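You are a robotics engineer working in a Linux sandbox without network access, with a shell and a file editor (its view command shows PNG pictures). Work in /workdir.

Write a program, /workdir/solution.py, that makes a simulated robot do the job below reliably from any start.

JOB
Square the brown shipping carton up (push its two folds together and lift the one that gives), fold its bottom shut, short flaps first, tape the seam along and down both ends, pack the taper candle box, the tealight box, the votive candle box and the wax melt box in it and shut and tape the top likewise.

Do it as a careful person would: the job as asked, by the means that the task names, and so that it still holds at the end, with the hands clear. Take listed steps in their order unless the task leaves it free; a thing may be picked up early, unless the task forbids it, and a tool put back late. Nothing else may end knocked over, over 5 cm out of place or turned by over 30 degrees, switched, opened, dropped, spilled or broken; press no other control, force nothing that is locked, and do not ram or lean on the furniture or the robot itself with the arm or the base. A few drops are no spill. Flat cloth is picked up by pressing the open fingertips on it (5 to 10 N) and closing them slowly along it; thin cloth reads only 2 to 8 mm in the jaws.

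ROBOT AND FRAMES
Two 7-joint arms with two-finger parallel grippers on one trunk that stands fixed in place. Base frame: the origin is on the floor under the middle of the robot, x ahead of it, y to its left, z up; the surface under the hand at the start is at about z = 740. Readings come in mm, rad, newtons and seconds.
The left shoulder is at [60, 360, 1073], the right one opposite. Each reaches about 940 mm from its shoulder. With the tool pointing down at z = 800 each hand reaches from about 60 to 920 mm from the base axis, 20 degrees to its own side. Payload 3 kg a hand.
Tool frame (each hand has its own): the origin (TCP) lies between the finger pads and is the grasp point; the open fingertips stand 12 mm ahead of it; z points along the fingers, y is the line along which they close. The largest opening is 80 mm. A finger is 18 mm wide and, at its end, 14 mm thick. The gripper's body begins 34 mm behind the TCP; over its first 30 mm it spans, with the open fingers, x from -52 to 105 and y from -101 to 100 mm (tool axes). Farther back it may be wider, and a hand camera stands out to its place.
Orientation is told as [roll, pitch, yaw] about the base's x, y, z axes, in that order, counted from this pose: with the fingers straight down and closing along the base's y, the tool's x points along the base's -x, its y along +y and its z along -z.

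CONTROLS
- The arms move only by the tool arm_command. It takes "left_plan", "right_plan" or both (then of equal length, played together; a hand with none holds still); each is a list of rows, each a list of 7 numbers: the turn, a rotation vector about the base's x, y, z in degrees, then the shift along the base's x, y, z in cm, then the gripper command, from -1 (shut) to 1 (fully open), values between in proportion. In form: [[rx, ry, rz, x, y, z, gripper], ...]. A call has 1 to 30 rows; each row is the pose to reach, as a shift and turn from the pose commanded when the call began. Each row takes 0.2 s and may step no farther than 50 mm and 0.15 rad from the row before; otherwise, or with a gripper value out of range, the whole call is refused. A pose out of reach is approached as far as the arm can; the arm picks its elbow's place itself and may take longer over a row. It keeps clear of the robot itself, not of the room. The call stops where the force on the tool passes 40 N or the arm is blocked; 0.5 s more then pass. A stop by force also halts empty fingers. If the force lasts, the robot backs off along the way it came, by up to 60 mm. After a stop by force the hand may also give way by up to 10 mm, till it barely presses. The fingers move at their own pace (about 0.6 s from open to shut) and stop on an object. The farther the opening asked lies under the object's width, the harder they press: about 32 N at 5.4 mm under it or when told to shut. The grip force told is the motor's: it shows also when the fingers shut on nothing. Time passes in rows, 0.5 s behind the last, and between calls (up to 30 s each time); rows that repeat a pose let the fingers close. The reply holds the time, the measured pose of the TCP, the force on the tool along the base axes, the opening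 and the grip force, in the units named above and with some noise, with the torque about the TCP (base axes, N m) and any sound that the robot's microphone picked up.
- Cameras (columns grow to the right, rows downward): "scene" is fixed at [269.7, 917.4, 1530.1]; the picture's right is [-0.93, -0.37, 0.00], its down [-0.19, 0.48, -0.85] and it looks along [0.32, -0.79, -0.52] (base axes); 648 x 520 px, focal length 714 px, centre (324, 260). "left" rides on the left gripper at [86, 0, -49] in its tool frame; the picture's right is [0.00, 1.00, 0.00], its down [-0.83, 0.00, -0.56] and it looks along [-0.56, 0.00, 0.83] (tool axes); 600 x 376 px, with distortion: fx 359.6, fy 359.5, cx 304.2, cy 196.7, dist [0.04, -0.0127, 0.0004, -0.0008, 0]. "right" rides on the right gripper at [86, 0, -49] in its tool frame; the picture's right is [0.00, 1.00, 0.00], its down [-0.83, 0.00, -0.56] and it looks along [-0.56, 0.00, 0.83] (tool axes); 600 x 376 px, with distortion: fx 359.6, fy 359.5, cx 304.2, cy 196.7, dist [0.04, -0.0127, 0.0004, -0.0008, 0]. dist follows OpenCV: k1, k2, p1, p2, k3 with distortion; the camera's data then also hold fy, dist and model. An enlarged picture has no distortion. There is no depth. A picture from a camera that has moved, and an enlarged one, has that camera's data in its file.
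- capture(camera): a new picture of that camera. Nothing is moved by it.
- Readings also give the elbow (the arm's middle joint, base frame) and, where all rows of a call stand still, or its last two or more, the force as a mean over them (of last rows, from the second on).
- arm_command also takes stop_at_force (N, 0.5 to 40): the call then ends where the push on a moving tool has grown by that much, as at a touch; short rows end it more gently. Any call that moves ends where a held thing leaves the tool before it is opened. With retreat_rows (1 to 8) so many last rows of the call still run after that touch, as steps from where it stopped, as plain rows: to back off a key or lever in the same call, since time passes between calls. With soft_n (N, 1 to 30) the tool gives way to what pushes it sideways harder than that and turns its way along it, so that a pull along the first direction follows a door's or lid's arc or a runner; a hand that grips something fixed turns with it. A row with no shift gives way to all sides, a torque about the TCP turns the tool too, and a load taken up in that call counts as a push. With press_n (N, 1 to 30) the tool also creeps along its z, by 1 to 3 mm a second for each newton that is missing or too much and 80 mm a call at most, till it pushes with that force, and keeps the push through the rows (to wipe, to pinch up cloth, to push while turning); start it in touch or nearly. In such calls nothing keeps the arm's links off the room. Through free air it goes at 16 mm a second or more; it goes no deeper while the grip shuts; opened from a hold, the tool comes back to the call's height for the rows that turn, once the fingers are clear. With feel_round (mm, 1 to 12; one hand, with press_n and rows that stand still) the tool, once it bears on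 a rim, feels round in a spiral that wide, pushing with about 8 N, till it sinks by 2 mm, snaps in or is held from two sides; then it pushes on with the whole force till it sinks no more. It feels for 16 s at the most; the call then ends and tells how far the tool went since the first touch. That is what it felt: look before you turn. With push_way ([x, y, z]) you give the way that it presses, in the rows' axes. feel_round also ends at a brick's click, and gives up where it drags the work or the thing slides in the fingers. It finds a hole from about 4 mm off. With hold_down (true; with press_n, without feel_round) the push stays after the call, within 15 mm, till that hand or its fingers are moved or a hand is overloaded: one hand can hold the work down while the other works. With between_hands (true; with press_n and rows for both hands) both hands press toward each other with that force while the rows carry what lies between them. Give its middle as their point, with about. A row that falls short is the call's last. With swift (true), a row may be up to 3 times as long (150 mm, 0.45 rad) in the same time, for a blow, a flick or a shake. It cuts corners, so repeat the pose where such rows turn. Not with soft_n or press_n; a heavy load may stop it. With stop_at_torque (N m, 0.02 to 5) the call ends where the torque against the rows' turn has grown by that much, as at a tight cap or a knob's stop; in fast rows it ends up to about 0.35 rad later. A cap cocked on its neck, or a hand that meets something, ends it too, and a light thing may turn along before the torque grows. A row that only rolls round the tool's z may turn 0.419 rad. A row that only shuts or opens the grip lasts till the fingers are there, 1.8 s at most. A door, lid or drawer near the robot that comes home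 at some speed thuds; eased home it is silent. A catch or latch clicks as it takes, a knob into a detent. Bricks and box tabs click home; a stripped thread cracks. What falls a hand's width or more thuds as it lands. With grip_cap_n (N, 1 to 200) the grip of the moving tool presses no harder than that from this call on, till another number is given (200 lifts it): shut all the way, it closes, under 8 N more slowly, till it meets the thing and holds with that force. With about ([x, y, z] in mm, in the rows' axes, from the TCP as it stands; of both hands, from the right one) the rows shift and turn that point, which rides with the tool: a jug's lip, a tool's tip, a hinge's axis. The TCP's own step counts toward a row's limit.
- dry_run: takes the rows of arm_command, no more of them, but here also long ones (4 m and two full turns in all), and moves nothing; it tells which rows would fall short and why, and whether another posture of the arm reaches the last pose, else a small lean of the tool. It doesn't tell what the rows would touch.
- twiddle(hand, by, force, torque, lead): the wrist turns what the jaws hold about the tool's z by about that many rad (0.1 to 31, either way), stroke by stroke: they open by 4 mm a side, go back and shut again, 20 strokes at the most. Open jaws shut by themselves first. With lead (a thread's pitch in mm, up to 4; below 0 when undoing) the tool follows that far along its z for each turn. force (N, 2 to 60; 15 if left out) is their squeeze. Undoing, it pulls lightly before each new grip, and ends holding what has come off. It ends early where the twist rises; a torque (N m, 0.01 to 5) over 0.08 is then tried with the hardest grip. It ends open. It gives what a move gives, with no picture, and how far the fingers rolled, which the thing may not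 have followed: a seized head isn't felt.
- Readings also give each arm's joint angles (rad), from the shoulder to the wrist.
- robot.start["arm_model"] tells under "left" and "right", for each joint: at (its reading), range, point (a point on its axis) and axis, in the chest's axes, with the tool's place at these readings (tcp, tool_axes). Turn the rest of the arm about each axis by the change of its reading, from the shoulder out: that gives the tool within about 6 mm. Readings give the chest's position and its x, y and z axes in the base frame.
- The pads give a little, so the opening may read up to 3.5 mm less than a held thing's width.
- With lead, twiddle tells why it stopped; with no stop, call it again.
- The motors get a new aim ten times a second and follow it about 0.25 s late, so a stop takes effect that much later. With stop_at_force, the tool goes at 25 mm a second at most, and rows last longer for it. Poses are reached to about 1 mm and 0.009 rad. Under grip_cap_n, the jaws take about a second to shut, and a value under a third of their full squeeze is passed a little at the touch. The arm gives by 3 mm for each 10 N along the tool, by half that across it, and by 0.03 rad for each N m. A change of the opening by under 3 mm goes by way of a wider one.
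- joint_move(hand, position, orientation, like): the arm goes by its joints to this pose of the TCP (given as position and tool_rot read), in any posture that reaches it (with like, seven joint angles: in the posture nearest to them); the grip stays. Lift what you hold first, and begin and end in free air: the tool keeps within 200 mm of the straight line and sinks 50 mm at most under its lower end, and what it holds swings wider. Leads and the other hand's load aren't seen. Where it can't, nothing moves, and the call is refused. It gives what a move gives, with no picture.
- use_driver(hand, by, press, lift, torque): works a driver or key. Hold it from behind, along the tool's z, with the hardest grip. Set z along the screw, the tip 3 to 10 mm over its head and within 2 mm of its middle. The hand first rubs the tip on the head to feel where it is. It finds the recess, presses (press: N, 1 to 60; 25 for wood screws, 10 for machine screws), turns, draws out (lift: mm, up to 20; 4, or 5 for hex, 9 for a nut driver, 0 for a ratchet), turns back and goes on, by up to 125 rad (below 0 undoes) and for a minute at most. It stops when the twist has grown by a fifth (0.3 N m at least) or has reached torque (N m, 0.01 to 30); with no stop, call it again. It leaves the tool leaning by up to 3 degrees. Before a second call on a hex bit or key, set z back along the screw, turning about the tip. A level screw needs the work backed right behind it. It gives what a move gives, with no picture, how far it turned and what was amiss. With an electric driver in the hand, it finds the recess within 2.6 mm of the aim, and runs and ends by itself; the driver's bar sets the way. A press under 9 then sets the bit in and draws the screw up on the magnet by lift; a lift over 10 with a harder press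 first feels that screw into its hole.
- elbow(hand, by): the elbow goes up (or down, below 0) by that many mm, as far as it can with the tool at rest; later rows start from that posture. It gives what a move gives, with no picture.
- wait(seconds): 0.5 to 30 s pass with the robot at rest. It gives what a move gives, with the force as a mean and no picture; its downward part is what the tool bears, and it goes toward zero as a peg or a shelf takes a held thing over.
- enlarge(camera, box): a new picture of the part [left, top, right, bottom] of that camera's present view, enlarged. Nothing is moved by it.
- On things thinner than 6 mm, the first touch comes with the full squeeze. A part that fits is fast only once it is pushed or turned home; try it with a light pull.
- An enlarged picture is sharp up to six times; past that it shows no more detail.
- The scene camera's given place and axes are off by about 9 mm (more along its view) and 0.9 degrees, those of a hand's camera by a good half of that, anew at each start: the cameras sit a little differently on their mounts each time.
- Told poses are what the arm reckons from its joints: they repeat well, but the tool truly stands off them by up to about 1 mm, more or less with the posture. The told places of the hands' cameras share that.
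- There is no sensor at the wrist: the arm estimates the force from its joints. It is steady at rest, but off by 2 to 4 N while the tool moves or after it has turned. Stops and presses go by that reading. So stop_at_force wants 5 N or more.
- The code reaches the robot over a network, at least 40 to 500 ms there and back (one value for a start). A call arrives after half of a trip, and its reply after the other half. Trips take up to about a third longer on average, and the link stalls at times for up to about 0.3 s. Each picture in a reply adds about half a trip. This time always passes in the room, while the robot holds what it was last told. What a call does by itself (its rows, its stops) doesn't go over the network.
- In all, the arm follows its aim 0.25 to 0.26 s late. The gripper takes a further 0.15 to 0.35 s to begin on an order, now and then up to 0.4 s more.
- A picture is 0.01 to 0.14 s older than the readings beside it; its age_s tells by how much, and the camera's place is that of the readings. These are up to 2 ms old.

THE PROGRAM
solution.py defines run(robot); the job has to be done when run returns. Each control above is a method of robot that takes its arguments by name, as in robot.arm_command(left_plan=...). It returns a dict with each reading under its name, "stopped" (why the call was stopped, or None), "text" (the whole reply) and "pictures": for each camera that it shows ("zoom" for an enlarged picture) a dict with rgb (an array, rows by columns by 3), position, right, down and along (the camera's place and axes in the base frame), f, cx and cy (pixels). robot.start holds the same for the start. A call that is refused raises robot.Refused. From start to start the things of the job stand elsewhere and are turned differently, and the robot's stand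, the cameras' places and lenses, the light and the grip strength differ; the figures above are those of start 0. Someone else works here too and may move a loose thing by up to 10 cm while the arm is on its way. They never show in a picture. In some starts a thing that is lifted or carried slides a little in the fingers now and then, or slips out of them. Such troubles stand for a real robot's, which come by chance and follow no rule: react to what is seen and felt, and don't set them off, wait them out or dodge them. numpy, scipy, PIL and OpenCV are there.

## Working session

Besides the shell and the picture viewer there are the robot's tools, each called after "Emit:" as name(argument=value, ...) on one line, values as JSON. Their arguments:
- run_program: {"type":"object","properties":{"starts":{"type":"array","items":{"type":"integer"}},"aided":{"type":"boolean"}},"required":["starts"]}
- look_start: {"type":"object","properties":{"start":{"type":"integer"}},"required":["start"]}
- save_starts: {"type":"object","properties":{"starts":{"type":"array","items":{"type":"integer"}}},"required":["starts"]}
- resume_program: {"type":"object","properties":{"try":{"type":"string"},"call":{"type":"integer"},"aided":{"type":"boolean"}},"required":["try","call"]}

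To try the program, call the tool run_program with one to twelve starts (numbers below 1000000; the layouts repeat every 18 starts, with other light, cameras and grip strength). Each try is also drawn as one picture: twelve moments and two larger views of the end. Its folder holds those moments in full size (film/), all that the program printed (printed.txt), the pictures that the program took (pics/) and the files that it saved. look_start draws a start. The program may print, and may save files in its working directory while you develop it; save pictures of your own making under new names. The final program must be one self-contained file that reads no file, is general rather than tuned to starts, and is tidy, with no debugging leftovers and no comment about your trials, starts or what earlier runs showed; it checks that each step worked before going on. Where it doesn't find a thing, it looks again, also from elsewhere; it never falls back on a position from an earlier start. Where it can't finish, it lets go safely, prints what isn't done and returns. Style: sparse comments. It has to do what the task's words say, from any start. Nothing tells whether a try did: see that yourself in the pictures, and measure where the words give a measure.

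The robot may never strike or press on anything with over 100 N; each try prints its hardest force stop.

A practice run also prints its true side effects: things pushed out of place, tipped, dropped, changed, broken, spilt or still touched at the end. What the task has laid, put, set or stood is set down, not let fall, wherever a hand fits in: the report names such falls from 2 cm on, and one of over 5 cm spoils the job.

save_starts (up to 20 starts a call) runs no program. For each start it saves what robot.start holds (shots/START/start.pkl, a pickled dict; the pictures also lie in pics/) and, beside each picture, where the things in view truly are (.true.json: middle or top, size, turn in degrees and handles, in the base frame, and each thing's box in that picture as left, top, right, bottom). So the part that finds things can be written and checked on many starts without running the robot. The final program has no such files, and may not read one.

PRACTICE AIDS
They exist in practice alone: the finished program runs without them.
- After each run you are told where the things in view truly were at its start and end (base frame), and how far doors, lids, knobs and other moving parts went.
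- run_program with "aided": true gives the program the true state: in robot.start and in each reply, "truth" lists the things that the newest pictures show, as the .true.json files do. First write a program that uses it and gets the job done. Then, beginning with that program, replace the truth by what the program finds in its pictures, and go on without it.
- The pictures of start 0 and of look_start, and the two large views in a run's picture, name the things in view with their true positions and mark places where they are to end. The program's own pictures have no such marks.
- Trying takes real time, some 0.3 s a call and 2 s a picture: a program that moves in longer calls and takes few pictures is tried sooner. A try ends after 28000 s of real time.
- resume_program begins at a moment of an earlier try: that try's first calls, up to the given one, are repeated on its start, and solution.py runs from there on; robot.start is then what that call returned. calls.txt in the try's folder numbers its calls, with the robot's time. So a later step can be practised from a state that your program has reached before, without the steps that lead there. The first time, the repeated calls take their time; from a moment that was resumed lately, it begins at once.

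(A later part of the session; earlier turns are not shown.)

```bash
cd /workdir && cat src/a_base.py src/b_arms.py
```

```text
"""Squares a flat carton, folds and tapes its bottom, packs four boxes, folds and tapes its top."""
import contextlib
import functools
import heapq
import itertools

import cv2
import numpy as np
from scipy.ndimage import map_coordinates
from scipy.spatial.transform import Rotation

L, R = 'left', 'right'
X, Y, Z = np.eye(3)
DOWN = np.diag([-1., 1., -1.])
SHOULDER = {L: np.array([60., 360., 1073.]), R: np.array([60., -360., 1073.])}
SIDE = {L: 1, R: -1}
TABLE = 740.

# Carton, mm: spans between the middles of the boards, wall heights, flap length, board thickness.
LONG, SHORT, LONG_HIGH, SHORT_HIGH, FLAP, BOARD = 243.5, 173.5, 101., 93., 86., 3.5
# Height of the upper long flaps' hinges with the carton on its shut bottom, and on its open top flaps.
UPRIGHT, UPENDED = 102.7, 187.
BOXES = {'taper candle box': (170, 48, 26), 'tealight box': (122, 42, 35),
         'votive candle box': (96, 50, 42), 'wax melt box': (84, 52, 28)}

# Tape gun lying on its side, from the middle of its roll: x toward the nose, y toward the blade, z up.
GUN = 'tape gun'
GUN_GRIP = np.array([-74.5, -26.5, 0.])
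GUN_ROLLER = np.array([104.5, -59.5, 0.])
GUN_BUTT = np.array([-169., -26.5, 0.])
GUN_MIDDLE, GUN_BULK = 29., (240, 150, 58)
GUN_SAG = 27.5
# Height of that middle, pitch and roll of the gun on either side and on either edge.
GUN_RESTS = (29, 0, 0), (29, 0, 180), (59, -7, 90), (54, -21, -90)
COLOURS = {**dict(zip(BOXES, ('red', 'blue', 'green', 'yellow'))), GUN: 'red'}


class Failed(Exception):
    """A step could not be done."""


class OutOfReach(Failed):
    """A box can't be got at as things stand."""


def vec(*values):
    return np.array(values, float)


def unit(v):
    return np.asarray(v, float) / np.linalg.norm(v)


def sin(degrees):
    return np.sin(np.radians(degrees))


def cos(degrees):
    return np.cos(np.radians(degrees))


def wrap(degrees, period=360.):
    return (degrees + period / 2) % period - period / 2


def ramp(x, low, high):
    return float(np.clip((x - low) / (high - low), 0, 1))


def rot(axis, degrees):
    return cv2.Rodrigues(unit(axis) * np.radians(degrees))[0]


def heading(degrees):
    return vec(cos(degrees), sin(degrees), 0)


def azimuth(v):
    return np.degrees(np.arctan2(v[1], v[0]))


def at_height(p, z):
    return vec(p[0], p[1], z)


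def frame(z, x):
    z = unit(z)
    x = unit(x - z * (x @ z))
    return np.column_stack([x, np.cross(z, x), z])


GUN_TOOL = frame(vec(sin(GUN_SAG), 0, -cos(GUN_SAG)), X)


def leaning(toward, degrees, camera):
    """Fingers down, the wrist leaning toward one side, the camera on another."""
    return frame(-Z * cos(degrees) - toward * sin(degrees), camera)


def tip_at(point, Q, x=0., y=0.):
    """The pose that puts the spot (x, y) of the fingertips' plane on a point."""
    return point - Q @ vec(x, y, 12), Q


def turn_between(Qa, Qb):
    return Rotation.from_matrix(Qb @ Qa.T).as_rotvec()


def blend(a, b, t):
    return a[0] + (b[0] - a[0]) * t, Rotation.from_rotvec(turn_between(a[1], b[1]) * t).as_matrix() @ a[1]


def shifted(pose, by):
    return pose[0] + by, pose[1]


def steps(points, sizes):
    """Points along a polyline of parameters, no farther apart than sizes; without the first."""
    points = np.array(points, float)
    out = []
        count = max(1, int(np.ceil(np.max(np.abs(b - a) / sizes))))
        out += list(np.linspace(a, b, count + 1)[1:])
    return out


def rectangle(centre, yaw, x_range, y_range):
    e, n = heading(yaw)[:2], heading(yaw + 90)[:2]
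    return np.array([centre[:2] + e * x_range[i] + n * y_range[j] for i, j in ((0, 0), (1, 0), (1, 1), (0, 1))])


def footprint(place, size):
    return rectangle(place, place[2], *[(-side / 2, side / 2) for side in size[:2]])


def gap(a, b):
    """Clearance of two rectangles along their sides' normals; negative where they overlap."""
    axes = np.array([unit(r[i] - r[0]) for r in (a, b) for i in (1, 3)]).T
    pa, pb = a @ axes, b @ axes
    return np.maximum(pa.min(0) - pb.max(0), pb.min(0) - pa.max(0)).max()


def least_gap(shape, others):
    return min([gap(shape, other) for other in others], default=1e3)


def wrist(h, pose):
    p, Q = pose
    return p - 207 * Q[:, 2] + 88 * Q @ unit(at_height(Q.T @ (SHOULDER[h] - p), 0))


def stretch(h, pose):
    """How far the wrist would be beyond the arm's easy reach."""
    return np.linalg.norm(wrist(h, pose) - SHOULDER[h]) - 706


def forearm(h, pose):
    """The middles of balls of 55 mm radius that cover the forearm's lower half with the elbow up."""
    back = SHOULDER[h] - wrist(h, pose)
    span, left = np.linalg.norm(back), unit(np.cross(back, Z))
    rise = np.degrees(np.arccos(min(1, (span ** 2 + 393 ** 2 - 327 ** 2) / (2 * span * 393))))
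    return np.array([wrist(h, pose) + rot(left, rise) @ back * up / span + left * SIDE[h] * aside
                     for up in (0, 50, 100, 150) for aside in (0, 40, 80)])


def shortest_way(free, good, pace=10.):
    """Shifts over the table that lead through free ones to the nearest good one; empty if there is no way."""
    queue, seen = [(0., [(0., 0., 0.)])], set()
    while queue:
        length, way = heapq.heappop(queue)
        if way[-1] not in seen and free(vec(*way[-1])):
            if good(vec(*way[-1])):
                return list(np.array(way))
            for step in itertools.product((-pace, 0, pace), (-pace, 0, pace), [0]):
                heapq.heappush(queue, (length + np.linalg.norm(step), way + [tuple(vec(*step) + way[-1])]))
        seen.add(way[-1])
    return []


def clearance(points, centre, yaw, size):
    """Distances of points from a block that stands on the table."""
    local = np.abs((points - at_height(centre, TABLE + size[2] / 2)) @ rot(Z, yaw)) - np.array(size) / 2
    return np.linalg.norm(np.maximum(local, 0), axis=-1) + np.minimum(local.max(-1), 0)


class Arms:
    """Absolute poses on top of the robot's relative rows."""

    PARK = {L: vec(480, 450, 1100), R: vec(530, -290, 1100)}

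    def __init__(self, robot):
        self.robot = robot
        self.last = robot.start
        self.aim = {h: self.pose(h) for h in (L, R)}
        self.opening = {h: 0. if self.squeeze(h) > 5 else self.width(h) for h in (L, R)}
        self.wall = -np.inf

    def pose(self, h):
        turn = Rotation.from_euler('xyz', self.last[h + '_tool_rot']).as_matrix()
        return np.array(self.last[h + '_position'], float), turn @ DOWN

    def force(self, h):
        return np.array(self.last[h + '_force'], float)

    def width(self, h):
        return self.last[h + '_grip_width']

    def squeeze(self, h):
        return self.last[h + '_gripper_force']

    def note(self, reply):
        if 'left_position' in reply:
            self.last = reply
        return reply

    def wait(self, seconds=0.5):
        self.note(self.robot.wait(seconds=seconds))

    def play(self, rows, **options):
        """Runs equally long lists of poses; False if the arms were stopped or fell short."""
        for first in range(0, len(next(iter(rows.values()))), 30):
            part = {h: poses[first:first + 30] for h, poses in rows.items()}
            plans = {h + '_plan': [np.r_[np.degrees(turn_between(self.aim[h][1], Q)), (p - self.aim[h][0]) / 10,
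                                         np.clip(self.opening[h] / 40 - 1, -1, 1)].tolist() for p, Q in poses]
                     for h, poses in part.items()}
            reply = self.note(self.robot.arm_command(**plans, **options))
            arrived = not reply['stopped']
            for h, poses in part.items():
                self.aim[h] = poses[-1]
                p, Q = self.pose(h)
                slack = 3 + 0.35 * np.linalg.norm(self.force(h))
                if (reply['stopped'] or np.linalg.norm(p - poses[-1][0]) > slack
                        or np.linalg.norm(turn_between(Q, poses[-1][1])) > 0.01 * slack):
                    self.aim[h] = p, Q
                    arrived = arrived and 'out of reach' not in reply['text']
            if not arrived:
                return False
            if any(self.aim[h] is not poses[-1] for h, poses in part.items()):
                return self.move({h: poses[first + len(part[h]) - 1:] for h, poses in rows.items()}, **options) \
                    if len(next(iter(rows.values()))) > 1 else True
        return True

    def move(self, paths, step=40., spin=7., **options):
        """Goes through a pose or a list of poses for each hand, at most step mm and spin degrees a row."""
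        paths = {h: path if isinstance(path, list) else [path] for h, path in paths.items()}
        rows = {h: [] for h in paths}
        here = dict(self.aim)
        for i in range(max(map(len, paths.values()))):
            goal = {h: path[min(i, len(path) - 1)] for h, path in paths.items()}
            count = int(np.ceil(max(max(np.linalg.norm(goal[h][0] - here[h][0]) / step, 1e-6,
                                        np.degrees(np.linalg.norm(turn_between(here[h][1], goal[h][1]))) / spin)
                                    for h in paths)))
            for h in paths:
                rows[h] += [blend(here[h], goal[h], (j + 1) / count) for j in range(count)]
            here = goal
        return self.play(rows, **options)

    def go(self, paths, step=40., spin=7., **options):
        if not self.move(paths, step, spin, **options):
            raise Failed(self.last['stopped'] or 'an arm could not reach')

    def shift(self, shifts, step=40.):
        self.go({h: shifted(self.aim[h], by) for h, by in shifts.items()}, step)

    def jaws(self, openings):
        self.opening.update(openings)
        self.play({h: [self.aim[h]] * 2 for h in openings})

    @staticmethod
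    def yaw(h, pose, last_joint=-45.):
        """The turn of a tool about the vertical, in the count that suits this angle of the last joint."""
        _, _, z, w = Rotation.from_matrix(pose[1] @ DOWN).as_quat()
        middle = azimuth(pose[0] - SHOULDER[h]) + last_joint * SIDE[h]
        return middle + wrap(2 * np.degrees(np.arctan2(z, w)) - middle)

    def wrist_room(self, h, pose):
        """Roughly how many degrees the last joint has left."""
        return 164 - abs(self.yaw(h, pose) - azimuth(pose[0] - SHOULDER[h]) + 45 * SIDE[h])

    def drawn_in(self, h, pose):
        """The pose shifted until it is within reach and the wrist is well off the wall."""
        p, Q = shifted(pose, 1.1 * max(0, stretch(h, pose)) * unit(at_height(SHOULDER[h] - pose[0], 0)))
        return p + Y * max(0, self.wall + 125 - min(p[1], p[1] - 250 * Q[1, 2])), Q

    def travel(self, goals, height, step=45., spin=8.):
        """Up to a height, across, turning the way that the wrist can, and down to the goals."""
        paths = {}
        for h, goal in goals.items():
            a, b = [(at_height(p, max(p[2], height)), Q) for p, Q in (self.aim[h], goal)]
            paths[h] = a, b, self.yaw(h, b) - self.yaw(h, a, np.degrees(self.last[h + '_joint angles'][6]))
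        count = int(max(max(np.linalg.norm(b[0] - a[0]) / step, abs(turn) / spin) for a, b, turn in paths.values()) * 1.1) + 1
        for h, (a, b, turn) in paths.items():
            unturned = b[0], rot(Z, -turn) @ b[1]
            across = [(t, blend(a, unturned, t)) for t in np.linspace(0, 1, count + 1)]
            paths[h] = [(p, rot(Z, turn * t) @ Q) for t, (p, Q) in across] + [goals[h]]
        if L in paths:
            paths[L][:-1] = self.detour(paths[L][:-1], paths[R][:-1] if R in paths else [self.aim[R]])
        for h, path in paths.items():
            path[:-1] = [self.drawn_in(h, pose) for pose in path[:-1]]
        if any(self.aim[h][0][2] < height - 1 for h in paths):
            self.rise({h: path[0] for h, path in paths.items()}, step, spin)
        folded = R in paths and min(np.linalg.norm((p - SHOULDER[R])[:2]) for p, _ in paths[R]) < 495
        size = 4 if folded else 20
        for first in range(1, count + 2, size):
            self.raise_elbows(*paths)
            if not self.move({h: path[first:first + size] for h, path in paths.items()}, step, spin):
                if self.last['stopped']:
                    raise Failed(self.last['stopped'])
                for h, path in paths.items():
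                    self.by_joints(h, path[-2])
                return self.go(goals, step, spin)

    def rise(self, goals, step, spin):
        """Lifts the hands. An arm that has wound itself up goes on by its joints, if it is above all things."""
        if not self.move(goals, step, spin):
            if self.last['stopped'] or min(self.aim[h][0][2] for h in goals) < TABLE + 220:
                raise Failed(self.last['stopped'] or 'an arm could not be lifted')
            for h, goal in goals.items():
                self.by_joints(h, goal)

    @staticmethod
    def detour(left, right):
        """Bends the left hand's way outward where it would come near the right hand."""
        points, others = np.array([p for p, _ in left]), np.array([p for p, _ in right])
        for bulge in range(0, 330, 30):
            bent = points + np.outer(sin(np.linspace(0, 180, len(left))), Y * bulge)
            apart = np.linalg.norm((bent - others)[:, :2], axis=1)
            if apart.min() >= min(320, apart[0], apart[-1]) and apart[len(left) // 3:-len(left) // 3].min(initial=320) >= 320:
                break
        return [(p, Q) for p, (_, Q) in zip(bent, left)]

    def raise_elbows(self, *hands, play=110):
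        """Keeps the elbows from swinging out into the room."""
        for h in hands:
            p, Q = self.aim[h]
            sideways = unit(np.cross(Z, p - 250 * Q[:, 2] - SHOULDER[h]))
            elbow = self.last[h + '_elbow'] - SHOULDER[h]
            if abs(elbow @ sideways) > (20 if h == R and elbow[1] < -45 else play):
                self.note(self.robot.elbow(hand=h, by=200))

    def by_joints(self, h, pose):
        """Goes to a pose with the arm untwisted and its elbow up."""
        bearing = azimuth(pose[0] - SHOULDER[h])
        like = np.radians([-SIDE[h] * bearing, 0, 0, 125, 0, 55, SIDE[h] * (self.yaw(h, pose) - bearing)])
        self.note(self.robot.joint_move(hand=h, position=pose[0].tolist(), like=like.tolist(),
                                        orientation=Rotation.from_matrix(pose[1] @ DOWN).as_euler('xyz').tolist()))
        self.aim[h] = self.pose(h)

    def park(self, *hands):
        self.travel({h: (self.PARK[h], DOWN) for h in hands}, 1080)
        self.relax(*hands)

    def relax(self, *hands, twist=0.55):
        for h in hands:
            angles = self.last[h + '_joint angles']
            if abs(angles[4]) > 0.35 or abs(angles[2]) > twist:
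                self.by_joints(h, self.aim[h])

    def withdraw(self):
        """Lifts low hands straight up, one at a time."""
        for h in sorted((L, R), key=lambda h: -self.pose(h)[0][2]):
            p, Q = self.aim[h]
            if p[2] < 1020:
                self.move({h: (at_height(p, 1020), Q)}, 20)

    def grip(self, h, least, most, what):
        self.jaws({h: 0})
        if not least < self.width(h) < most:
            raise Failed(f'{what} was not gripped')

    def at_rest(self):
        self.wait()
        return {h: self.force(h) for h in (L, R)}

    def press(self, ways, newtons, limit, what=None, rest=None):
        """Creeps along each hand's way until the hands push with that force, and tells how far that was."""
        rest = rest or self.at_rest()
        gone = 0.
        while True:
            push = np.mean([(rest[h] - self.force(h)) @ way for h, way in ways.items()])
            if push >= newtons - 0.5 or (gone >= limit and not what):
                return gone
            if gone >= limit:
                raise Failed(f'{what} could not be felt')
            step = np.clip((newtons - push) / 3.3, 0.8, 3)
            self.go({h: [shifted(self.aim[h], way * step)] * 3 for h, way in ways.items()})
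            gone += step
```

```bash
cd /workdir && sed -n 1,400p src/d_job.py
```

```text
class Job:
    """Each step looks first, does what is still missing and raises Failed if that did not work."""

    # Box: place along the seam, turn of the hand from the seam, grips off the box's middle, the box it lies on.
    PACKING = {'taper candle box': (30, 47, [6], None), 'tealight box': (30, 47, [0, -22, 22], 'taper candle box'),
               'votive candle box': (-33, 133, [32], None), 'wax melt box': (-33, 133, [28], 'votive candle box')}

    def __init__(self, robot):
        self.arms = Arms(robot)
        self.eyes = Eyes(robot, self.arms)
        self.gun_home = self.gun_hold = self.gun_as_taken = None
        self.box_in_hand, self.jumbled = None, False

    def plan(self):
        part = functools.partial
        return [('finding the things', self.eyes.survey),
                ('bringing the boxes within reach', self.gather),
                ('squaring the carton', self.square),
                ('standing it bottom up', self.stand_up),
                ('folding and taping the bottom', part(self.shut, UPENDED)),
                ('putting the tape gun down', self.put_gun_back),
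                ('turning the carton over', self.turn_over),
                *[(f'packing the {name}', part(self.pack, name)) for name in BOXES],
                ('folding and taping the top', part(self.shut, UPRIGHT)),
                ('putting the tape gun back', self.put_gun_back),
                ('taking the hands away', part(self.arms.park, L, R))]

    def let_go(self):
        """Puts down what is held and takes the hands out of the work."""
        arms = self.arms
        for h in (R, L):
            if (self.gun_hold if h == L else self.box_in_hand) is None and arms.squeeze(h) > 5:
                if arms.width(h) > 15:
                    arms.move({h: (at_height(arms.aim[h][0], TABLE + 30), arms.aim[h][1])}, 5, stop_at_force=6)
                arms.jaws({h: arms.width(h) + 15})
        arms.withdraw()
        if self.box_in_hand:
            self.put_back()
        if self.gun_hold:
            arms.park(R)
            self.return_gun()
        arms.park(L, R)

    # Where things go

    def outline(self, name, by=0):
        place = self.eyes.places[name] + by
        if name == GUN:
            return [rectangle(place, place[2], (-57, 120), (-73, 56)), rectangle(place, place[2], (-192, -57), (-45, -12))]
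        return [footprint(place, self.eyes.sizes[name])]

    def outlines(self, but=None):
        return [shape for name in self.eyes.places if name != but for shape in self.outline(name)]

    def turning_spot(self):
        """Where the lying carton can be turned round."""
        rims = np.concatenate([np.linspace(r, np.roll(r, 1, 0), 12).reshape(-1, 2) for r in self.outlines()])

        def cost(p):
            room = np.linalg.norm(rims - p[:2], axis=1).min()
            return 10 * max(0, 200 - room) + 3 * max(0, 225 - room) + abs(p[0] - 520) + 0.5 * abs(p[1] - 110)
        return min((vec(x, y, TABLE) for x in self.eyes.edge + np.arange(85, 290, 10) for y in range(-60, 300, 10)), key=cost)

    def working_spot(self):
        """Where and how the carton stands so that both arms can work on it and the boxes can be picked up."""
        others = self.outlines()
        hands = [rectangle(place, place[2], (-55, 55), (-105, 105)) for name, place in self.eyes.places.items() if name != GUN]

        def seam(p):
            return azimuth(p - SHOULDER[L]) + 58 - 4 * ramp(p[0], 500, 540)

        def cost(p):
            outline = rectangle(p, seam(p), (-125, 125), (-90, 90))
            reach = np.linalg.norm((p - SHOULDER[L])[:2])
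            holder = p + heading(seam(p)) * 90 + Z * 220, leaning(heading(seam(p) - 45), 30, X)
            return (10 * max(0, 45 - least_gap(outline, others)) + 3 * max(0, 15 - least_gap(outline, hands))
                    + abs(reach - 545) + 0.3 * abs(p[1] - 40) + 3 * max(0, stretch(R, holder)))
        spot = min((vec(x, y, TABLE) for x in self.eyes.edge + np.arange(100, 300, 10) for y in range(-40, 260, 10)), key=cost)
        return spot, seam(spot)

    # Squaring

    def square(self):
        arms = self.arms
        centre, u, skew, _ = self.eyes.see_carton()
        if skew > 55:
            return
        w = np.cross(Z, u)
        stopper, lifter = (L, R) if u[1] < 0 else (R, L)
        others = self.outlines()

        def room(offset):
            fingers = ((288, 325), (offset - 12, offset + 12)), ((-170, -120), (offset - 42, offset + 42))
            return min(10, *[least_gap(rectangle(centre, azimuth(u), *f), others) for f in fingers]) - abs(offset) / 20
        centre = centre + w * max(range(-20, 21, 5), key=room)
        floor = {L: 0., R: 0.}

        def stop(s, z, tilt):
            return tip_at(centre + u * s + Z * (z + floor[stopper]), leaning(-u, tilt, -u), x=9)

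        def hook(s, z, tilt):
            Q = leaning(u, tilt, -w * np.sign(w[0]))
            return tip_at(centre + u * s + Z * (z + floor[lifter]), Q, y=40 * np.sign(Q[:, 1] @ u))

        def folds(a, closer):
            """The hands at the two folds with the carton open by a degrees."""
            give = max(0, 27 - 66 * cos(a) / sin(a))
            return {stopper: stop(-139 + closer - give, 0.8, 5 + 17.5 * ramp(a, 25, 55)),
                    lifter: hook(122 - closer + 170 * cos(a) + 3 * ramp(a, 40, 90), 3.9 + 170 * sin(a), 6 - 5 * ramp(a, 60, 90))}

        start = max(2, skew)
        arms.opening.update({stopper: 40, lifter: 80})
        beside = {stopper: stop(-150, 2.5, 0), lifter: hook(300, 4, 6) if start < 6 else folds(start, -8)[lifter]}
        arms.travel({h: shifted(pose, Z * 50) for h, pose in beside.items()}, TABLE + 220)
        self.eyes.confirm(L, R)
        arms.go(beside, 15)
        for h in (L, R) if start < 6 else (stopper,):
            gone = arms.press({h: -Z}, 5, 9, 'the table')
            floor[h] = 4 - gone
            arms.shift({h: Z * gone})
        arms.go(folds(start, -7), 2, 1)
        rest = arms.at_rest()
        arms.go(folds(start, 0), 2)
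        closer = arms.press({stopper: u, lifter: -u}, 7 if start < 6 else 3, 7, 'the folds', rest)
        for first, last in itertools.pairwise([start] + [a for a in (12, 20, 28, 90) if a > start]):
            poses = [folds(a, closer) for a in steps([first, last], 2)]
            arms.go({h: [pose[h] for pose in poses] for h in (L, R)})
            if last < 30 and not 1.5 < (arms.force(lifter) - rest[lifter]) @ u < 25:
                raise Failed('the fold did not give')
        arms.press({lifter: -Z}, 14, 10, 'the raised fold', rest)
        arms.go({stopper: [stop(-190, 15, 22), stop(-215, 70, 20), stop(-330, 130, 20), stop(-350, 260, 10)]}, 25)

        # Card springs back, so the creases are bent well past square.
        top = arms.aim[lifter]
        for arc in ([(90, 0), (105, 0), (130, 2)], [(130, 2), (90, 2), (75, 7), (65, 20)]):
            arms.go({lifter: [shifted(top, 170 * (u * cos(a) + Z * (sin(a) - 1)) + Z * up) for a, up in steps(arc, (2.5, 9))]})
            arms.wait(6)
        arms.shift({lifter: Z * 60 + u * 5}, 15)
        self.eyes.carton[3] = 68
        if self.eyes.see_carton()[2] < 55:
            raise Failed('the carton did not stay open')

    def turn_lying(self):
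        """Turns the open carton between both hands until its bottom faces the left arm."""
        arms = self.arms
        for _ in range(3):
            centre, u, skew, _ = self.eyes.see_carton()
            turn = wrap(180 - azimuth(u))
            spot = self.turning_spot()
            if abs(turn) < 15 and np.linalg.norm(spot - centre) < 60:
                return
            top = centre + u * 170 * cos(skew) + Z * (170 * sin(skew) - 3)
            left = np.sign((rot(Z, turn / 2) @ u)[1])
            out = {L: u * left, R: -u * left}
            beside = {h: (top + out[h] * (158 if out[h] @ u < 0 else 151), frame(-Z, out[h])) for h in out}
            arms.opening.update({L: 80, R: 80})
            arms.travel({h: shifted(beside[h], Z * 60) for h in out}, TABLE + 260)
            self.eyes.confirm(L, R)
            arms.go(beside, 20)
            rest = arms.at_rest()
            arms.shift({h: -15 * out[h] for h in out}, 5)
            arms.press({h: -out[h] for h in out}, 4, 14, 'the carton', rest)
            held = dict(arms.aim)
            ways = [(centre + (spot - centre) * ramp(t, 0, 0.35), rot(Z, turn * ramp(t, 0.15, 1))) for t in np.linspace(0, 1, 40)]
            self.eyes.carton[:3] = *spot[:2], 180
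            arms.go({h: [(p + T @ (held[h][0] - centre), T @ held[h][1]) for p, T in ways] for h in out}, 15)
            arms.shift({h: rot(Z, turn) @ out[h] * 20 for h in out}, 8)
        raise Failed('the carton could not be turned')

    def stand_up(self):
        """Takes the carton by an upper flap and stands it bottom up on the working spot."""
        arms = self.arms
        if self.eyes.stands(UPENDED, None):
            return
        self.turn_lying()
        centre, u, skew, _ = self.eyes.see_carton()
        w = np.cross(Z, u)
        grip, Q = centre + u * (170 * cos(skew) - 30) + Z * (170 * sin(skew) + 5) - w * 118, frame(w, u)
        arms.opening[L] = 40
        arms.park(R)
        arms.travel({L: (grip - w * 70, Q)}, TABLE + 260)
        self.eyes.confirm(L)
        arms.go({L: (grip, Q)}, 5, stop_at_force=12)
        arms.grip(L, 0.6, 9, 'the flap')
        pivot = centre + w * 136.5
        arms.go({L: [(pivot + rot(-u, 90 * t) @ (grip - pivot) - w * 200 * t + Z * 12 * ramp(t, 0, 0.3), rot(-u, 90 * t) @ Q)
                     for t in np.linspace(0, 1, 30)]})
        spot, seam = self.working_spot()
        p, Q = arms.aim[L]
        turn = rot(Z, wrap(seam + 5 - azimuth(-u)))
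        self.eyes.expect(UPENDED, spot, seam + 5)
        arms.go({L: (at_height(spot + turn @ w * 84, p[2]), turn @ Q)}, 12, 3)
        arms.shift({L: -Z * 12}, 3)
        arms.jaws({L: 30})
        arms.shift({L: Z * 50}, 15)
        if not self.eyes.stands(UPENDED, None):
            raise Failed('the carton does not stand')

    # Folding

    def shut(self, rim):
        for _ in range(9):
            right, far, left, near = self.eyes.see_carton()[3]
            if min(left, right) > 64 and self.taped(rim):
                return
            if max(left, right) < 15 and min(far, near) < 50:
                self.fold_short_flaps(rim)
            elif max(far, near) < 50:
                raise Failed('a long flap is in before the short ones')
            elif left < 33:
                self.fold_long_flap(L, rim)
            elif right < 33:
                self.fold_long_flap(R, rim)
            else:
                self.tape(rim)
        raise Failed('the flaps did not stay shut')

    def fold_short_flaps(self, rim):
        """Both hands bend the short flaps in at once, so that their pushes cancel and square the carton."""
        arms = self.arms
        centre, s, skew, _ = self.eyes.see_carton()
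        normal = rot(Z, skew - 90) @ s
        deepest = {L: 120, R: 120} if rim == UPENDED else {L: 108, R: 102}

        def pose(h, bend, reach):
            side = SIDE[h]
            bend = min(bend, deepest[h])
            inward = -side * unit(normal + (s - normal) * ramp(bend, 0, 80))
            Q = frame(-Z, side * rot(Z, 70) @ s)
            point = (centre + side * s * LONG / 2 + Z * (rim - 4.5) + reach * (Z * cos(bend) + inward * sin(bend))
                     + 2 * (Z * sin(bend) - inward * cos(bend)))
            return tip_at(point, Q, y=54 * np.sign(Q[:, 1] @ inward))

        arms.opening.update({L: 80, R: 80})
        arms.travel({h: pose(h, -14, 130) for h in (L, R)}, TABLE + rim + 150)
        self.eyes.confirm(L, R)
        arms.go({h: pose(h, -24, 64) for h in (L, R)}, 15)
        arc = steps([(-24, 64), (0, 60), (90, 59), (105, 60), (120, 64), (90, 59), (60, 66), (30, 120)], (5, 8))
        arms.go({h: [pose(h, *a) for a in arc] for h in (L, R)})

    def fold_long_flap(self, h, rim):
        """A fingertip takes the flap down by its edge. The other hand keeps the short flaps down till it covers them."""
        arms = self.arms
        centre, s, _, bends = self.eyes.see_carton()
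        k = np.cross(Z, s)
        start, edge, inward = bends[2 if h == L else 0] - 1, FLAP - 3, -SIDE[h] * k

        def holder(along, up, roll):
            Q = rot(-k, roll) @ leaning(-k, 28, k)
            return tip_at(centre + s * along + k * 4 + Z * (rim + up), Q, x=-9, y=-54 * np.sign(Q[:, 1] @ s))

        def folder(bend, reach):
            point = (centre - inward * SHORT / 2 + s * (132 if h == L else 0) + Z * rim
                     + reach * (Z * cos(bend) + inward * sin(bend)) + 2 * (Z * sin(bend) - inward * cos(bend)))
            return tip_at(point, leaning(-inward, 20, -inward))

        def fold(*arc):
            arms.go({h: [folder(*a) for a in steps(arc, (3, 4))]})

        first = h == L and start < 25
        arms.opening.update({L: 80, R: 80})
        arms.travel({h: folder(start, 125), **({R: holder(-72, 120, 15)} if first else {})}, TABLE + rim + 150)
        self.eyes.confirm(L, R)
        if first:
            arms.go({R: holder(-72, 55, 15)}, 15)
            way = (-72, 55, 15), (-66, 22, 15), (-47, 20, 15), (-48, 0, 13), (-54, -6.5, 0)
            arms.go({R: [holder(*a) for a in steps(way, (4, 4, 2))]})
        fold((start, 100), (start, edge), (48, edge))
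        if first:
            arms.go({R: [shifted(arms.aim[R], Z * 36 - k * 8), shifted(arms.aim[R], Z * 105 - k * 35)]}, 12)
            arms.shift({R: Z * 20 - k * 120})
        fold((48, edge), (89, edge), (89, edge), (89, edge), (70, edge + 1), (55, edge + 5), (45, 115))

    # Taping

    def gun_pose(self, hub, turn):
        p, Q = self.gun_hold or (GUN_GRIP, GUN_TOOL)
        return hub + turn @ p, turn @ Q

    def gun_lying(self, place, up=0.):
        return self.gun_pose(at_height(place, TABLE + GUN_MIDDLE + up), rot(Z, place[2]))

    def gun_upright(self, roller, s, lean, pry=0.):
        """The gun nose down, leaning toward s; pry turns the hand further, to press the roller on a wall."""
        k = np.cross(Z, s)
        turn = rot(k, lean) @ np.column_stack([-Z, -s, k])
        p, Q = self.gun_pose(roller - turn @ GUN_ROLLER, turn)
        return p, rot(k, pry) @ Q

    def gun_swing(self, goal):
        """The lowest way of the gun from over its place to a pose. It is turned over the free side of the table."""
        blocks = self.blocks(GUN)
        lying, aside = self.gun_lying(self.gun_home, 30), self.gun_lying(vec(700, 400, -100), 30)
        turned = aside[0], goal[1]
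        balls, radii = (np.array([0 * Z, GUN_ROLLER, GUN_BUTT]) - GUN_GRIP) @ GUN_TOOL, vec(70, 55, 50)

        def raised(pose):
            points = pose[0] + balls @ pose[1].T
            room = np.min([points[:, 2] - TABLE] + [clearance(points, *b) for b in blocks], 0)
            return pose if (room > radii).all() else raised(shifted(pose, Z * 5))

        way = [raised(self.arms.drawn_in(L, blend(a, b, t)))
               for a, b, count in ((lying, aside, 12), (aside, turned, 25), (turned, goal, 25)) for t in np.linspace(0, 1, count)]
        heights, index = vec(*(p[2] for p, _ in way)), np.arange(len(way))
        return [(at_height(p, (heights - 30 * np.maximum(index - i, 0)).max()), Q) for i, (p, Q) in enumerate(way)]

    def check_gun(self):
        """Measures how far the gun has slid and swung in the fingers."""
        x, y, _, z, pitch, _ = self.eyes.held_gun() - self.gun_as_taken
        hub = rot(Y, -pitch) @ (vec(x, y, z) - GUN_GRIP)
        grip = vec(-np.sqrt(hub[0] ** 2 + hub[1] ** 2 - GUN_GRIP[1] ** 2), GUN_GRIP[1], -hub[2])
        self.gun_hold = grip, rot(Y, -pitch) @ GUN_TOOL
        return np.linalg.norm(grip - GUN_GRIP) + abs(pitch)

    def gun_in_reach(self, place):
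        return self.hand_fits(L, self.gun_lying(place), 40, self.blocks(GUN), beyond=12, wrist_room=-5)

    def take_gun(self):
        arms, eyes = self.arms, self.eyes
        before, place = eyes.places.get(GUN), eyes.find(GUN, L, 1040)
        pushed_off = before is not None and np.linalg.norm((place - before)[:2]) > 15 and not self.gun_in_reach(place)
        if self.gun_home is None:
            self.gun_home = before if pushed_off else place
        if pushed_off:
            raise OutOfReach('the tape gun was pushed out of reach')
        arms.relax(L, twist=0.1)
        arms.opening[L] = 40
        arms.travel({L: self.gun_lying(place, 70)}, 1000)
        eyes.confirm(L, name=GUN)
        arms.go({L: self.gun_lying(place)}, 10)
        arms.grip(L, 16, 28, 'the tape gun')
        self.gun_as_taken = self.eyes.held_gun()
        if np.abs(self.gun_as_taken).max() > 7:
            raise Failed('the tape gun sits badly in the hand')
        self.gun_hold = GUN_GRIP, GUN_TOOL
        arms.shift({L: Z * 30}, 6)
        self.check_gun()

    def return_gun(self):
        arms = self.arms
        if arms.width(L) > 10:
            arms.go({L: self.gun_swing(arms.aim[L])[::-1] + [self.gun_lying(self.gun_home, 30)]}, 30, 6)
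            try:
                self.check_gun()
                arms.go({L: self.gun_lying(self.gun_home, 1)}, 5)
                self.eyes.places[GUN], self.gun_home = self.gun_home, None
            except Failed:
                arms.move({L: self.gun_lying(self.gun_home, 1)}, 5, stop_at_force=6)
        self.gun_hold = None
        arms.jaws({L: max(40, arms.width(L) + 18)})
        arms.shift({L: Z * 40 - arms.aim[L][1][:, 2] * 33}, 12)

    def put_gun_back(self):
        if self.gun_home is not None:
            self.fetch_gun()
            self.take_gun()
            self.return_gun()

    def tape(self, rim):
        """One strip: up the near wall, along the seam, down the far wall, while the right hand holds the flaps."""
        arms = self.arms
        if self.gun_home is not None:
            self.fetch_gun()
        centre, s, _, bends = self.eyes.see_carton()
        k = np.cross(Z, s)
        gap_middle = FLAP * (sin(bends[0]) - sin(bends[2])) / 2
        here = -160, 90, 0, 0

        def holder(along, across, up, side, tilt):
            toward = rot(Z, side) @ s
            return tip_at(centre + s * along + k * across + Z * (rim + up), leaning(toward, tilt, toward), x=9)

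        def roller(along, up, lean, pry):
            return self.gun_upright(centre + s * along - k * 2 + Z * (rim + up), s, lean, pry)

        def roll(*way, pace=4):
            nonlocal here
            arms.go({L: [roller(*a) for a in steps([here, *way], (pace, pace, 3, 3))]})
            here = way[-1]

        arms.park(R)
        self.take_gun()
        arms.go({L: self.gun_swing(roller(60, 130, 0, 0)) + [roller(*here)]}, 30, 6)
        if self.check_gun() > 16:
            raise Failed('the tape gun slid in the hand')
        arms.opening[R] = 80
        roll((-165, 20, 0, 0), pace=15)
        arms.travel({R: holder(80, gap_middle, 110, -8, 10)}, TABLE + rim + 120)
        self.eyes.confirm(R)
        roll((-160, -44, 0, 0), pace=15)
        arms.go({R: holder(80, gap_middle, 32, -8, 10)}, 5, stop_at_force=20)
        arms.opening[R] = 56
        way = (80, gap_middle, 32, -8, 10), (80, 0, 5, -60, 30), (80, 0, -6, -60, 30)
        arms.go({R: [holder(*a) for a in steps(way, 3)]})

        self.check_gun()
        roll((-136, -47, 0, 0), (-133, -47, 0, -11), (-133, -8, 0, -11), (-138, -8, 0, 0), pace=2.5)
        roll((-138, 10, 0, 0), (-124, 26, 0, 0), (-112, 24, 0, 0))
```

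```bash
cd /workdir && sed -n 400,770p src/d_job.py
```

```text
        roll((-138, 10, 0, 0), (-124, 26, 0, 0), (-112, 24, 0, 0))
        self.check_gun()
        roll((-112, 10, 0, 0), (-90, 10, 0, 0), pace=3)
        arms.go({R: [holder(80, -10, 20, -60, 30), holder(90, -150, 35, -60, 30), holder(-20, -220, 40, -90, 25)]})
        roll((112, 9, 40, 0), pace=3)
        arms.go({R: holder(-55, -50, 20, -90, 25)})
        arms.go({R: holder(-55, -50, -5.5, -90, 25)}, 5)
        self.check_gun()
        roll((122, 12, 48, 0), (138, 12, 50, 0), (147, 2, 50, 0), (140, -10, 50, 0))
        roll((133, -10, 50, 13), (133, -47, 50, 13), (138, -47, 50, 0), pace=2.5)
        roll((160, -45, 45, 0), (185, 60, 30, 0), pace=8)
        arms.shift({R: Z * 40}, 10)
        arms.park(R)
        self.return_gun()

    def taped(self, rim):
        """Looks whether tape lies along the whole seam and down both end walls."""
        centre, s, _, _ = self.eyes.see_carton()
        k = np.cross(Z, s)
        covered = [self.eyes.tape_on_top(self.eyes.carton, rim)]
        self.arms.park(R)
        for side, turn in ((-1, -30), (1, -140)):
            end = centre + side * s * (LONG + BOARD) / 2 + Z * rim
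            views = self.eyes.look_at({L: (end - Z * 30, azimuth(s) + turn, 40, 230)}, TABLE + rim + 100)
            covered.append(self.eyes.tape_cover(views, end - np.outer(np.arange(10, 53, 3), Z), k) > 0.85)
        return all(covered)

    # A gun that has slipped out or was pushed away

    def fetch_gun(self):
        """Makes the gun lie right side up, near its place or on a spare one."""
        spare = vec(max(530, self.eyes.edge + 120), 460, -100)
        for _ in range(6):
            gun = self.eyes.fallen_gun()
            off = min(np.linalg.norm([*(gun[:2] - p[:2]), 2 * wrap(gun[2] - p[2])]) for p in (self.gun_home, spare))
            if gun_axes(gun)[2, 2] > 0.99 and off < 120 and self.gun_in_reach(gun):
                return
            grips = self.gun_grips(gun)
            if not grips:
                self.slide_gun(gun)
            else:
                (self.tip_gun if on_edge(gun) else self.hang_gun)(gun, grips[0], spare)
        raise Failed('the tape gun could not be laid right')

    def gun_grips(self, gun):
        """The grips that fit: across the roll if the gun stands on edge, else on the butt."""
        axes, rims = gun_axes(gun), FALLEN_GUN.points(gun, slice(None))
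        along = unit(np.cross(min(axes.T[1:], key=lambda axis: abs(axis[2])), Z))
        grips = []
        for lean, camera in itertools.product((0, 25, -25, 45, -45), (1, -1)):
            Q = leaning(along, lean, along * camera)
            p = gun_point(gun) - 32 * Q[:, 2] if on_edge(gun) else gun_point(gun, GUN_BUTT)
            under_hand = (np.abs((rims - p) @ Q - (26, 0, -128)) < (88, 108, 100)).all(1)
            if not under_hand.any() and self.hand_fits(L, (p, Q), 80 if on_edge(gun) else 56, self.blocks(GUN)):
                grips.append((p, Q))
        return grips

    def seize_gun(self, grip, opening):
        arms = self.arms
        arms.opening[L] = opening
        arms.travel({L: shifted(grip, -grip[1][:, 2] * 60)}, 1060)
        arms.go({L: grip}, 5, stop_at_force=12)
        arms.grip(L, 16, opening - 15, 'the tape gun')

    def carton_between(self, a, b, margin):
        """The carton's height if it is in the way from a to b."""
        carton = self.blocks(GUN)[-1]
        return carton[2][2] * (clearance(np.linspace(at_height(a, TABLE), at_height(b, TABLE), 20), *carton).min() < margin)

    def tip_gun(self, gun, grip, place):
        """Carries a gun that stands on edge to a place and tips it onto its right side."""
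        arms, hub = self.arms, at_height(gun, TABLE)
        turn = rot(Z, place[2] - gun[2])
        fall = -unit(at_height(turn @ gun_axes(gun)[:, 2], 0))
        pivot = at_height(place, TABLE + 2) - fall * 54
        tips = [rot(np.cross(Z, fall), a) for a in range(0, 43, 3)]
        arc = [(pivot + tip @ (turn @ (grip[0] - hub) - fall * GUN_MIDDLE), tip @ turn @ grip[1]) for tip in tips]
        self.seize_gun(grip, 80)
        arms.travel({L: arc[0]}, grip[0][2] + 60 + self.carton_between(hub, pivot, 200), 15, 4)
        arms.go({L: arc})
        arms.jaws({L: 80})
        arms.shift({L: -arc[-1][1][:, 2] * 90}, 6)

    def hang_gun(self, gun, grip, place):
        """Hung by its butt in a light grip, the gun swings, and can be laid down on either side."""
        arms, nose = self.arms, heading(place[2])
        length = GUN_ROLLER[0] + 12.5 - GUN_BUTT[0]
        butt = at_height(place, TABLE + 1) + rot(Z, place[2]) @ GUN_BUTT
        Q = leaning(-nose, 25, -nose if grip[1][:, 1] @ gun_axes(gun)[:, 1] > 0 else nose)
        arc = [(butt + nose * (length * (1 - cos(a)) + a) + Z * (length * sin(a) + GUN_MIDDLE * cos(a)), Q) for a in range(90, -1, -3)]
        self.seize_gun(grip, 56)
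        arms.jaws({L: arms.width(L) - 3})
        arms.travel({L: arc[0]}, TABLE + length + max(55, 15 + self.carton_between(gun, arc[0][0], 70)), 15, 4)
        arms.go({L: arc}, 12)
        arms.jaws({L: 56})
        arms.shift({L: Z * 70}, 15)

    def slide_gun(self, gun):
        """Draws the gun by its roll to where it can be gripped."""
        blocks = self.blocks(GUN)

        def good(by):
            return all(self.gun_grips(gun + np.r_[by + off, 0, 0, 0]) for off in (0 * X, 15 * X, -15 * Y))

        for touch in self.touches(L, gun_point(gun) + Z * (54 if on_edge(gun) else GUN_MIDDLE)):
            way = shortest_way(self.slide_room(L, GUN, touch, blocks), good, 25)
            if way:
                return self.draw(L, GUN, touch, way)
        raise OutOfReach('the tape gun is out of reach')

    # Turning over

    def turn_over(self):
        """Takes the carton between both hands by its long walls and rolls it onto its taped bottom."""
        arms = self.arms
        if self.eyes.stands(UPRIGHT, UPENDED):
            return
        centre, s, _, _ = self.eyes.see_carton()
        k = np.cross(Z, s)

        def pose(h, out, up, roll, tilt):
            side = SIDE[h] * k
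            Q = rot(k, roll) @ rot(s, SIDE[h] * tilt) @ frame(-side, -Z)
            return tip_at(centre + side * (out + 9 * abs(sin(tilt))) + Z * up, Q)

        def both(*way, sizes=(10, 10, 6, 3)):
            arms.go({h: [pose(h, *a) for a in steps(way, sizes)] for h in (L, R)})

        wall = (SHORT + BOARD) / 2
        arms.opening.update({L: 80, R: 80})
        arms.travel({h: pose(h, wall + 40, 290, 0, 60) for h in (L, R)}, 1030)
        arms.raise_elbows(L, play=0)
        self.eyes.confirm(L, R)
        both((wall + 40, 290, 0, 60), (wall + 25, 200, 0, 28), sizes=(20, 20, 6, 5))
        arms.raise_elbows(R, play=60)
        both((wall + 25, 200, 0, 28), (wall + 20, 118, 0, 28), sizes=20)
        rest = arms.at_rest()
        both((wall + 20, 118, 0, 28), (wall, 118, 0, 28), sizes=5)
        out = wall - arms.press({L: -k, R: k}, 10, 12, 'the carton', rest)
        self.eyes.expect(UPRIGHT, centre, azimuth(s))
        both((out, 118, 0, 28), (out, 240, 0, 0), (out, 240, 180, 0), (out, 120, 180, -20), (out, 84, 180, -20))
        arms.press({L: -Z, R: -Z}, 3, 24)
        arms.shift({L: k * 25, R: -k * 25}, 5)
        with contextlib.suppress(Failed):
            both((wall + 25, 80, 180, -20), (wall + 70, 200, 180, -35), (wall + 90, 270, 180, -48), sizes=(20, 20, 6, 5))
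        arms.travel({h: (centre + SIDE[h] * k * 210 + Z * 350, rot(Z, SIDE[h] * 50) @ DOWN) for h in (L, R)}, TABLE + 350)
        if not self.eyes.stands(UPRIGHT, UPENDED):
            raise Failed('the carton is still bottom up')

    # Packing

    def box_grip(self, name, place, flip, offset):
        lie = place[2] + flip
        return (at_height(place, TABLE + self.eyes.sizes[name][2] - 9) - heading(lie) * offset,
                rot(Z, lie) @ self.packing_tilt(name))

    def packed_top(self, name):
        under = self.PACKING[name][3]
        return (self.packed_top(under) if under else 2 * BOARD) + self.eyes.sizes[name][2]

    def packing_tilt(self, name):
        """For a low box the hand leans a little, or its wrist would meet a flap."""
        return rot(Y, 7 if self.packed_top(name) < 40 else 0) @ DOWN

    def blocks(self, but, ahead=False):
        """What is in the way of a hand now, or will be once the carton stands."""
        eyes = self.eyes
        blocks = [(place, place[2], eyes.sizes[name]) for name, place in eyes.places.items() if name != but]
        if eyes.rim:
            return blocks + [(eyes.carton, eyes.carton[2], (255, 185, eyes.rim + 4 + FLAP * cos(np.abs(eyes.carton[4:]).min())))]
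        if ahead:
            return blocks + [(*self.working_spot(), (275, 215, 196))]
        return blocks + [(eyes.carton[:3] + heading(eyes.carton[2]) * 85, eyes.carton[2], (415, 275, 14))]

    def hand_fits(self, h, pose, opening, blocks, beyond=6, wrist_room=15):
        """Whether a hand is in reach and clear of the table, the wall and the blocks."""
        if stretch(h, pose) > beyond or self.arms.wrist_room(h, pose) < wrist_room:
            return False
        fingers = [(x, opening / 2 + y, z) for x in (-9, 9) for y, z in ((0, 12), (14, 12), (21, -8), (27, -28))]
        body = [(x, y, z) for x in (-24, 24) for y in (60, 104) for z in (-30, -95)]
        rest = [(-56, 20, -41), (109, 20, -35), (-60, 30, -200), (60, 30, -200), (0, 65, -200)]
        half = np.array(fingers + body + rest)
        points, arm = pose[0] + np.r_[half, half * (1, -1, 1)] @ pose[1].T, forearm(h, pose)
        return 3 <= min(points[:, 2].min() - TABLE + 2, points[:, 1].min() - self.arms.wall,
                        *[min(clearance(points, *b).min(), clearance(arm, *b).min() - 55) for b in blocks])

    def on_end(self, name):
        return self.eyes.sizes[name][2] == BOXES[name][0]

    def packing_grips(self, name, place, blocks):
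        """The grips that fit, the best first."""
        grips = [grip for offset in self.PACKING[name][2]
                 for grip in sorted((self.box_grip(name, place, flip, offset) for flip in (0, 180)),
                                    key=lambda grip: -self.arms.wrist_room(R, grip))]
        return [grip for grip in grips if not self.on_end(name) and self.hand_fits(R, grip, self.eyes.sizes[name][1] + 18, blocks)]

    @staticmethod
    def touches(h, point):
        """Poses with the fingertips on a point, leaning more and more for reach, then aside to get the arm round the carton."""
        back = unit(at_height(SHOULDER[h] - point, 0))
        left = np.cross(back, Z)
        return [tip_at(point, frame(-Z, left)),
                *[tip_at(point, leaning(back, tilt, -back), x=-9 * bool(tilt)) for tilt in (0, 20, 30, 40)],
                *[tip_at(point, leaning(side, 24, side), x=9) for side in (left * SIDE[h], unit(left * SIDE[h] - back))]]

    def slide_room(self, h, name, touch, blocks, opening=10):
        """A test of whether a thing and the fingertips on it have room after a shift."""
        x = self.eyes.places[name][0]
        others = self.outlines(name) + [footprint(at_height(*blocks[-1][:2]), blocks[-1][2]),
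                                        rectangle(Y * self.arms.wall, 0, (0, 2000), (-99, 0))]

        def room(by):
            return min(least_gap(shape, others) for shape in self.outline(name, by))

        least = min(8, room(0) - 2)
        return lambda by: (x + by[0] > min(x, self.eyes.edge + 60) - 1 and room(by) > least
                           and self.hand_fits(h, shifted(touch, by), opening, blocks))

    def slide_way(self, name, touch, off=0, opening=10):
        """Shifts by which a hand in that pose can take a box to a place that it can be packed from."""
        eyes = self.eyes
        place, size, later = eyes.places[name], eyes.sizes[name], self.blocks(name, ahead=True)
        things, free = self.outlines(name), self.slide_room(R, name, touch, self.blocks(name), opening)
        needed = [] if eyes.rim else [rectangle(eyes.carton, eyes.carton[2], (-240, 360), (-45, 45)),
                                      rectangle(vec(eyes.edge, 110), 0, (-99, 320), (-230, 230))]

        def good(by):
            shape = footprint(place + by, size)
            return (least_gap(shape, things) > 20 and least_gap(shape, needed) > 0
                    and all(self.packing_grips(name, place + by + 6 * heading(a), later) for a in range(0, 360, 90)))

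        if not self.on_end(name):
            return shortest_way(free, good)
        # Drawn outward from near an edge of its top, a box that stands on end lies down.
        by = heading(place[2]) * np.sign(off) * (size[0] + size[2]) / 2
        return [0 * by, by] if abs(off) > 0.25 and free(0 * by) and free(by) else []

    def moving_plan(self, name):
        """A way to carry a box or, failing that, to draw it to where it can be packed from; None if there is none."""
        place, size = self.eyes.places[name], self.eyes.sizes[name]
        for grip in self.packing_grips(name, place, self.blocks(name)):
            way = self.slide_way(name, grip, opening=size[1] + 18)
            if way:
                return functools.partial(self.carry, name, grip, way)
        for touch, off in itertools.product(self.touches(R, at_height(place, TABLE + size[2])), (0, -0.2, 0.2, -0.33, 0.33)):
            touch = shifted(touch, heading(place[2]) * off * size[0])
            way = self.slide_way(name, touch, off)
            if way:
                return functools.partial(self.draw, R, name, touch, way)
        return None

    def carry(self, name, grip, way):
        self.pick_up(name, grip)
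        self.arms.go({R: [shifted(grip, by + Z * 15) for by in way]}, 15)
        self.set_down(shifted(grip, way[-1]), np.inf)
        self.eyes.places[name] = self.eyes.places[name] + way[-1]
        self.arms.shift({R: Z * 60})

    def draw(self, h, name, touch, way):
        """Presses the fingertips on a thing and draws it over the table."""
        arms = self.arms
        arms.opening[h] = 10
        arms.travel({h: shifted(touch, Z * 50)}, TABLE + (self.eyes.rim or UPRIGHT) + 127)
        if name in BOXES:
            self.eyes.confirm(h, name=name)
        arms.go({h: shifted(touch, Z * 3)}, 8)
        sunk = arms.press({h: -Z}, 11, 18, f'the {name}') - 3
        arms.go({h: [shifted(touch, by - Z * sunk) for by in way]}, 8)
        self.eyes.places[name] = self.eyes.places[name] + way[-1]
        arms.shift({h: Z * 50}, 15)

    def within_reach(self, name):
        """Finds a box, moves it if need be, and gives the grip for packing it."""
        for _ in range(4):
            place = self.eyes.find(name, R, TABLE + 240)
            grips = self.packing_grips(name, place, self.blocks(name, ahead=True))
            if grips:
                return grips[0]
            move = self.moving_plan(name)
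            if not move:
                raise OutOfReach(f'the {name} is out of reach')
            move()
        raise Failed(f'the {name} could not be brought within reach')

    def gather(self):
        """While the carton is flat, moves the boxes that the arm could not get at later."""
        places = self.eyes.places
        for name in sorted(places.keys() & BOXES, key=lambda name: np.linalg.norm((places[name] - SHOULDER[R])[:2])):
            if not self.packing_grips(name, places[name], self.blocks(name, ahead=True)) and self.moving_plan(name):
                self.arms.park(L)
                with contextlib.suppress(OutOfReach):
                    self.within_reach(name)

    def pick_up(self, name, grip):
        arms, width = self.arms, self.eyes.sizes[name][1]
        arms.opening[R] = width + 18
        arms.travel({R: shifted(grip, Z * 60)}, TABLE + 230)
        self.eyes.confirm(R, name=name)
        arms.go({R: grip}, 5, stop_at_force=12)
        arms.grip(R, width - 6, width + 6, f'the {name}')
        self.box_in_hand = grip
        self.eyes.handled.add(name)
        arms.shift({R: Z * 15}, 5)

    def check_box(self):
        if self.arms.width(R) < 15:
            self.box_in_hand = None
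            raise Failed('the box slipped out')

    def set_down(self, pose, highest):
        """Lowers the box until it bears and lets go; False if it met something too high up."""
        arms = self.arms
        self.check_box()
        arms.move({R: shifted(pose, -Z * 4)}, 5, stop_at_force=7)
        self.check_box()
        if arms.pose(R)[0][2] > highest:
            return False
        arms.jaws({R: arms.width(R) + 10})
        self.box_in_hand = None
        return True

    def put_back(self):
        self.check_box()
        self.arms.travel({R: shifted(self.box_in_hand, Z * 60)}, TABLE + 260)
        self.set_down(self.box_in_hand, np.inf)
        self.arms.shift({R: Z * 60})

    def lower_in(self, name, centre, s, along, yaw):
        """With a box fallen into the carton, the later ones go wherever they bear below the rim."""
        arms = self.arms
        Q = rot(Z, azimuth(s) + yaw) @ self.packing_tilt(name)
        goal = at_height(centre + s * along + Q[:, 2] * 50, TABLE + (41 if self.jumbled else max(32, self.packed_top(name) - 9)))
        arms.travel({R: (at_height(goal, TABLE + 245), Q)}, TABLE + 260)
        self.eyes.confirm(L)
        done = self.set_down((goal, Q), TABLE + 88 if self.jumbled else goal[2] + 17)
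        arms.go({R: (at_height(arms.aim[R][0], TABLE + 245), arms.aim[R][1])}, 20)
        return done

    def pack(self, name):
        arms, eyes = self.arms, self.eyes
        centre, s, _, _ = eyes.see_carton()
        arms.travel({L: eyes.viewpoint(L, centre + Z * 130, -85, 55, 540)}, 1080)
        if name in eyes.handled and eyes.in_carton(name):
            self.jumbled = True
            return
        self.pick_up(name, self.within_reach(name))
        stacks = dict.fromkeys(self.PACKING[box][:2] for box in [name, *(BOXES if self.jumbled else [])])
        if not any(self.lower_in(name, centre, s, *stack) for stack in stacks):
            raise Failed('the box met something on its way down')
        if not eyes.in_carton(name):
            raise Failed(f'the {name} is not in the carton')


def run(robot):
    job = Job(robot)
    plan = job.plan()
    for done, (what, step) in enumerate(plan):
        for _ in range(4):
            try:
                step()
                break
            except (Failed, robot.Refused) as trouble:
                print(f'{what.capitalize()}: {trouble}.')
                for _ in range(2):
                    with contextlib.suppress(Failed, robot.Refused):
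                        job.let_go()
                        break
        else:
            print('Not done: ' + '; '.join(left for left, _ in plan[done:]) + '.')
            return
```

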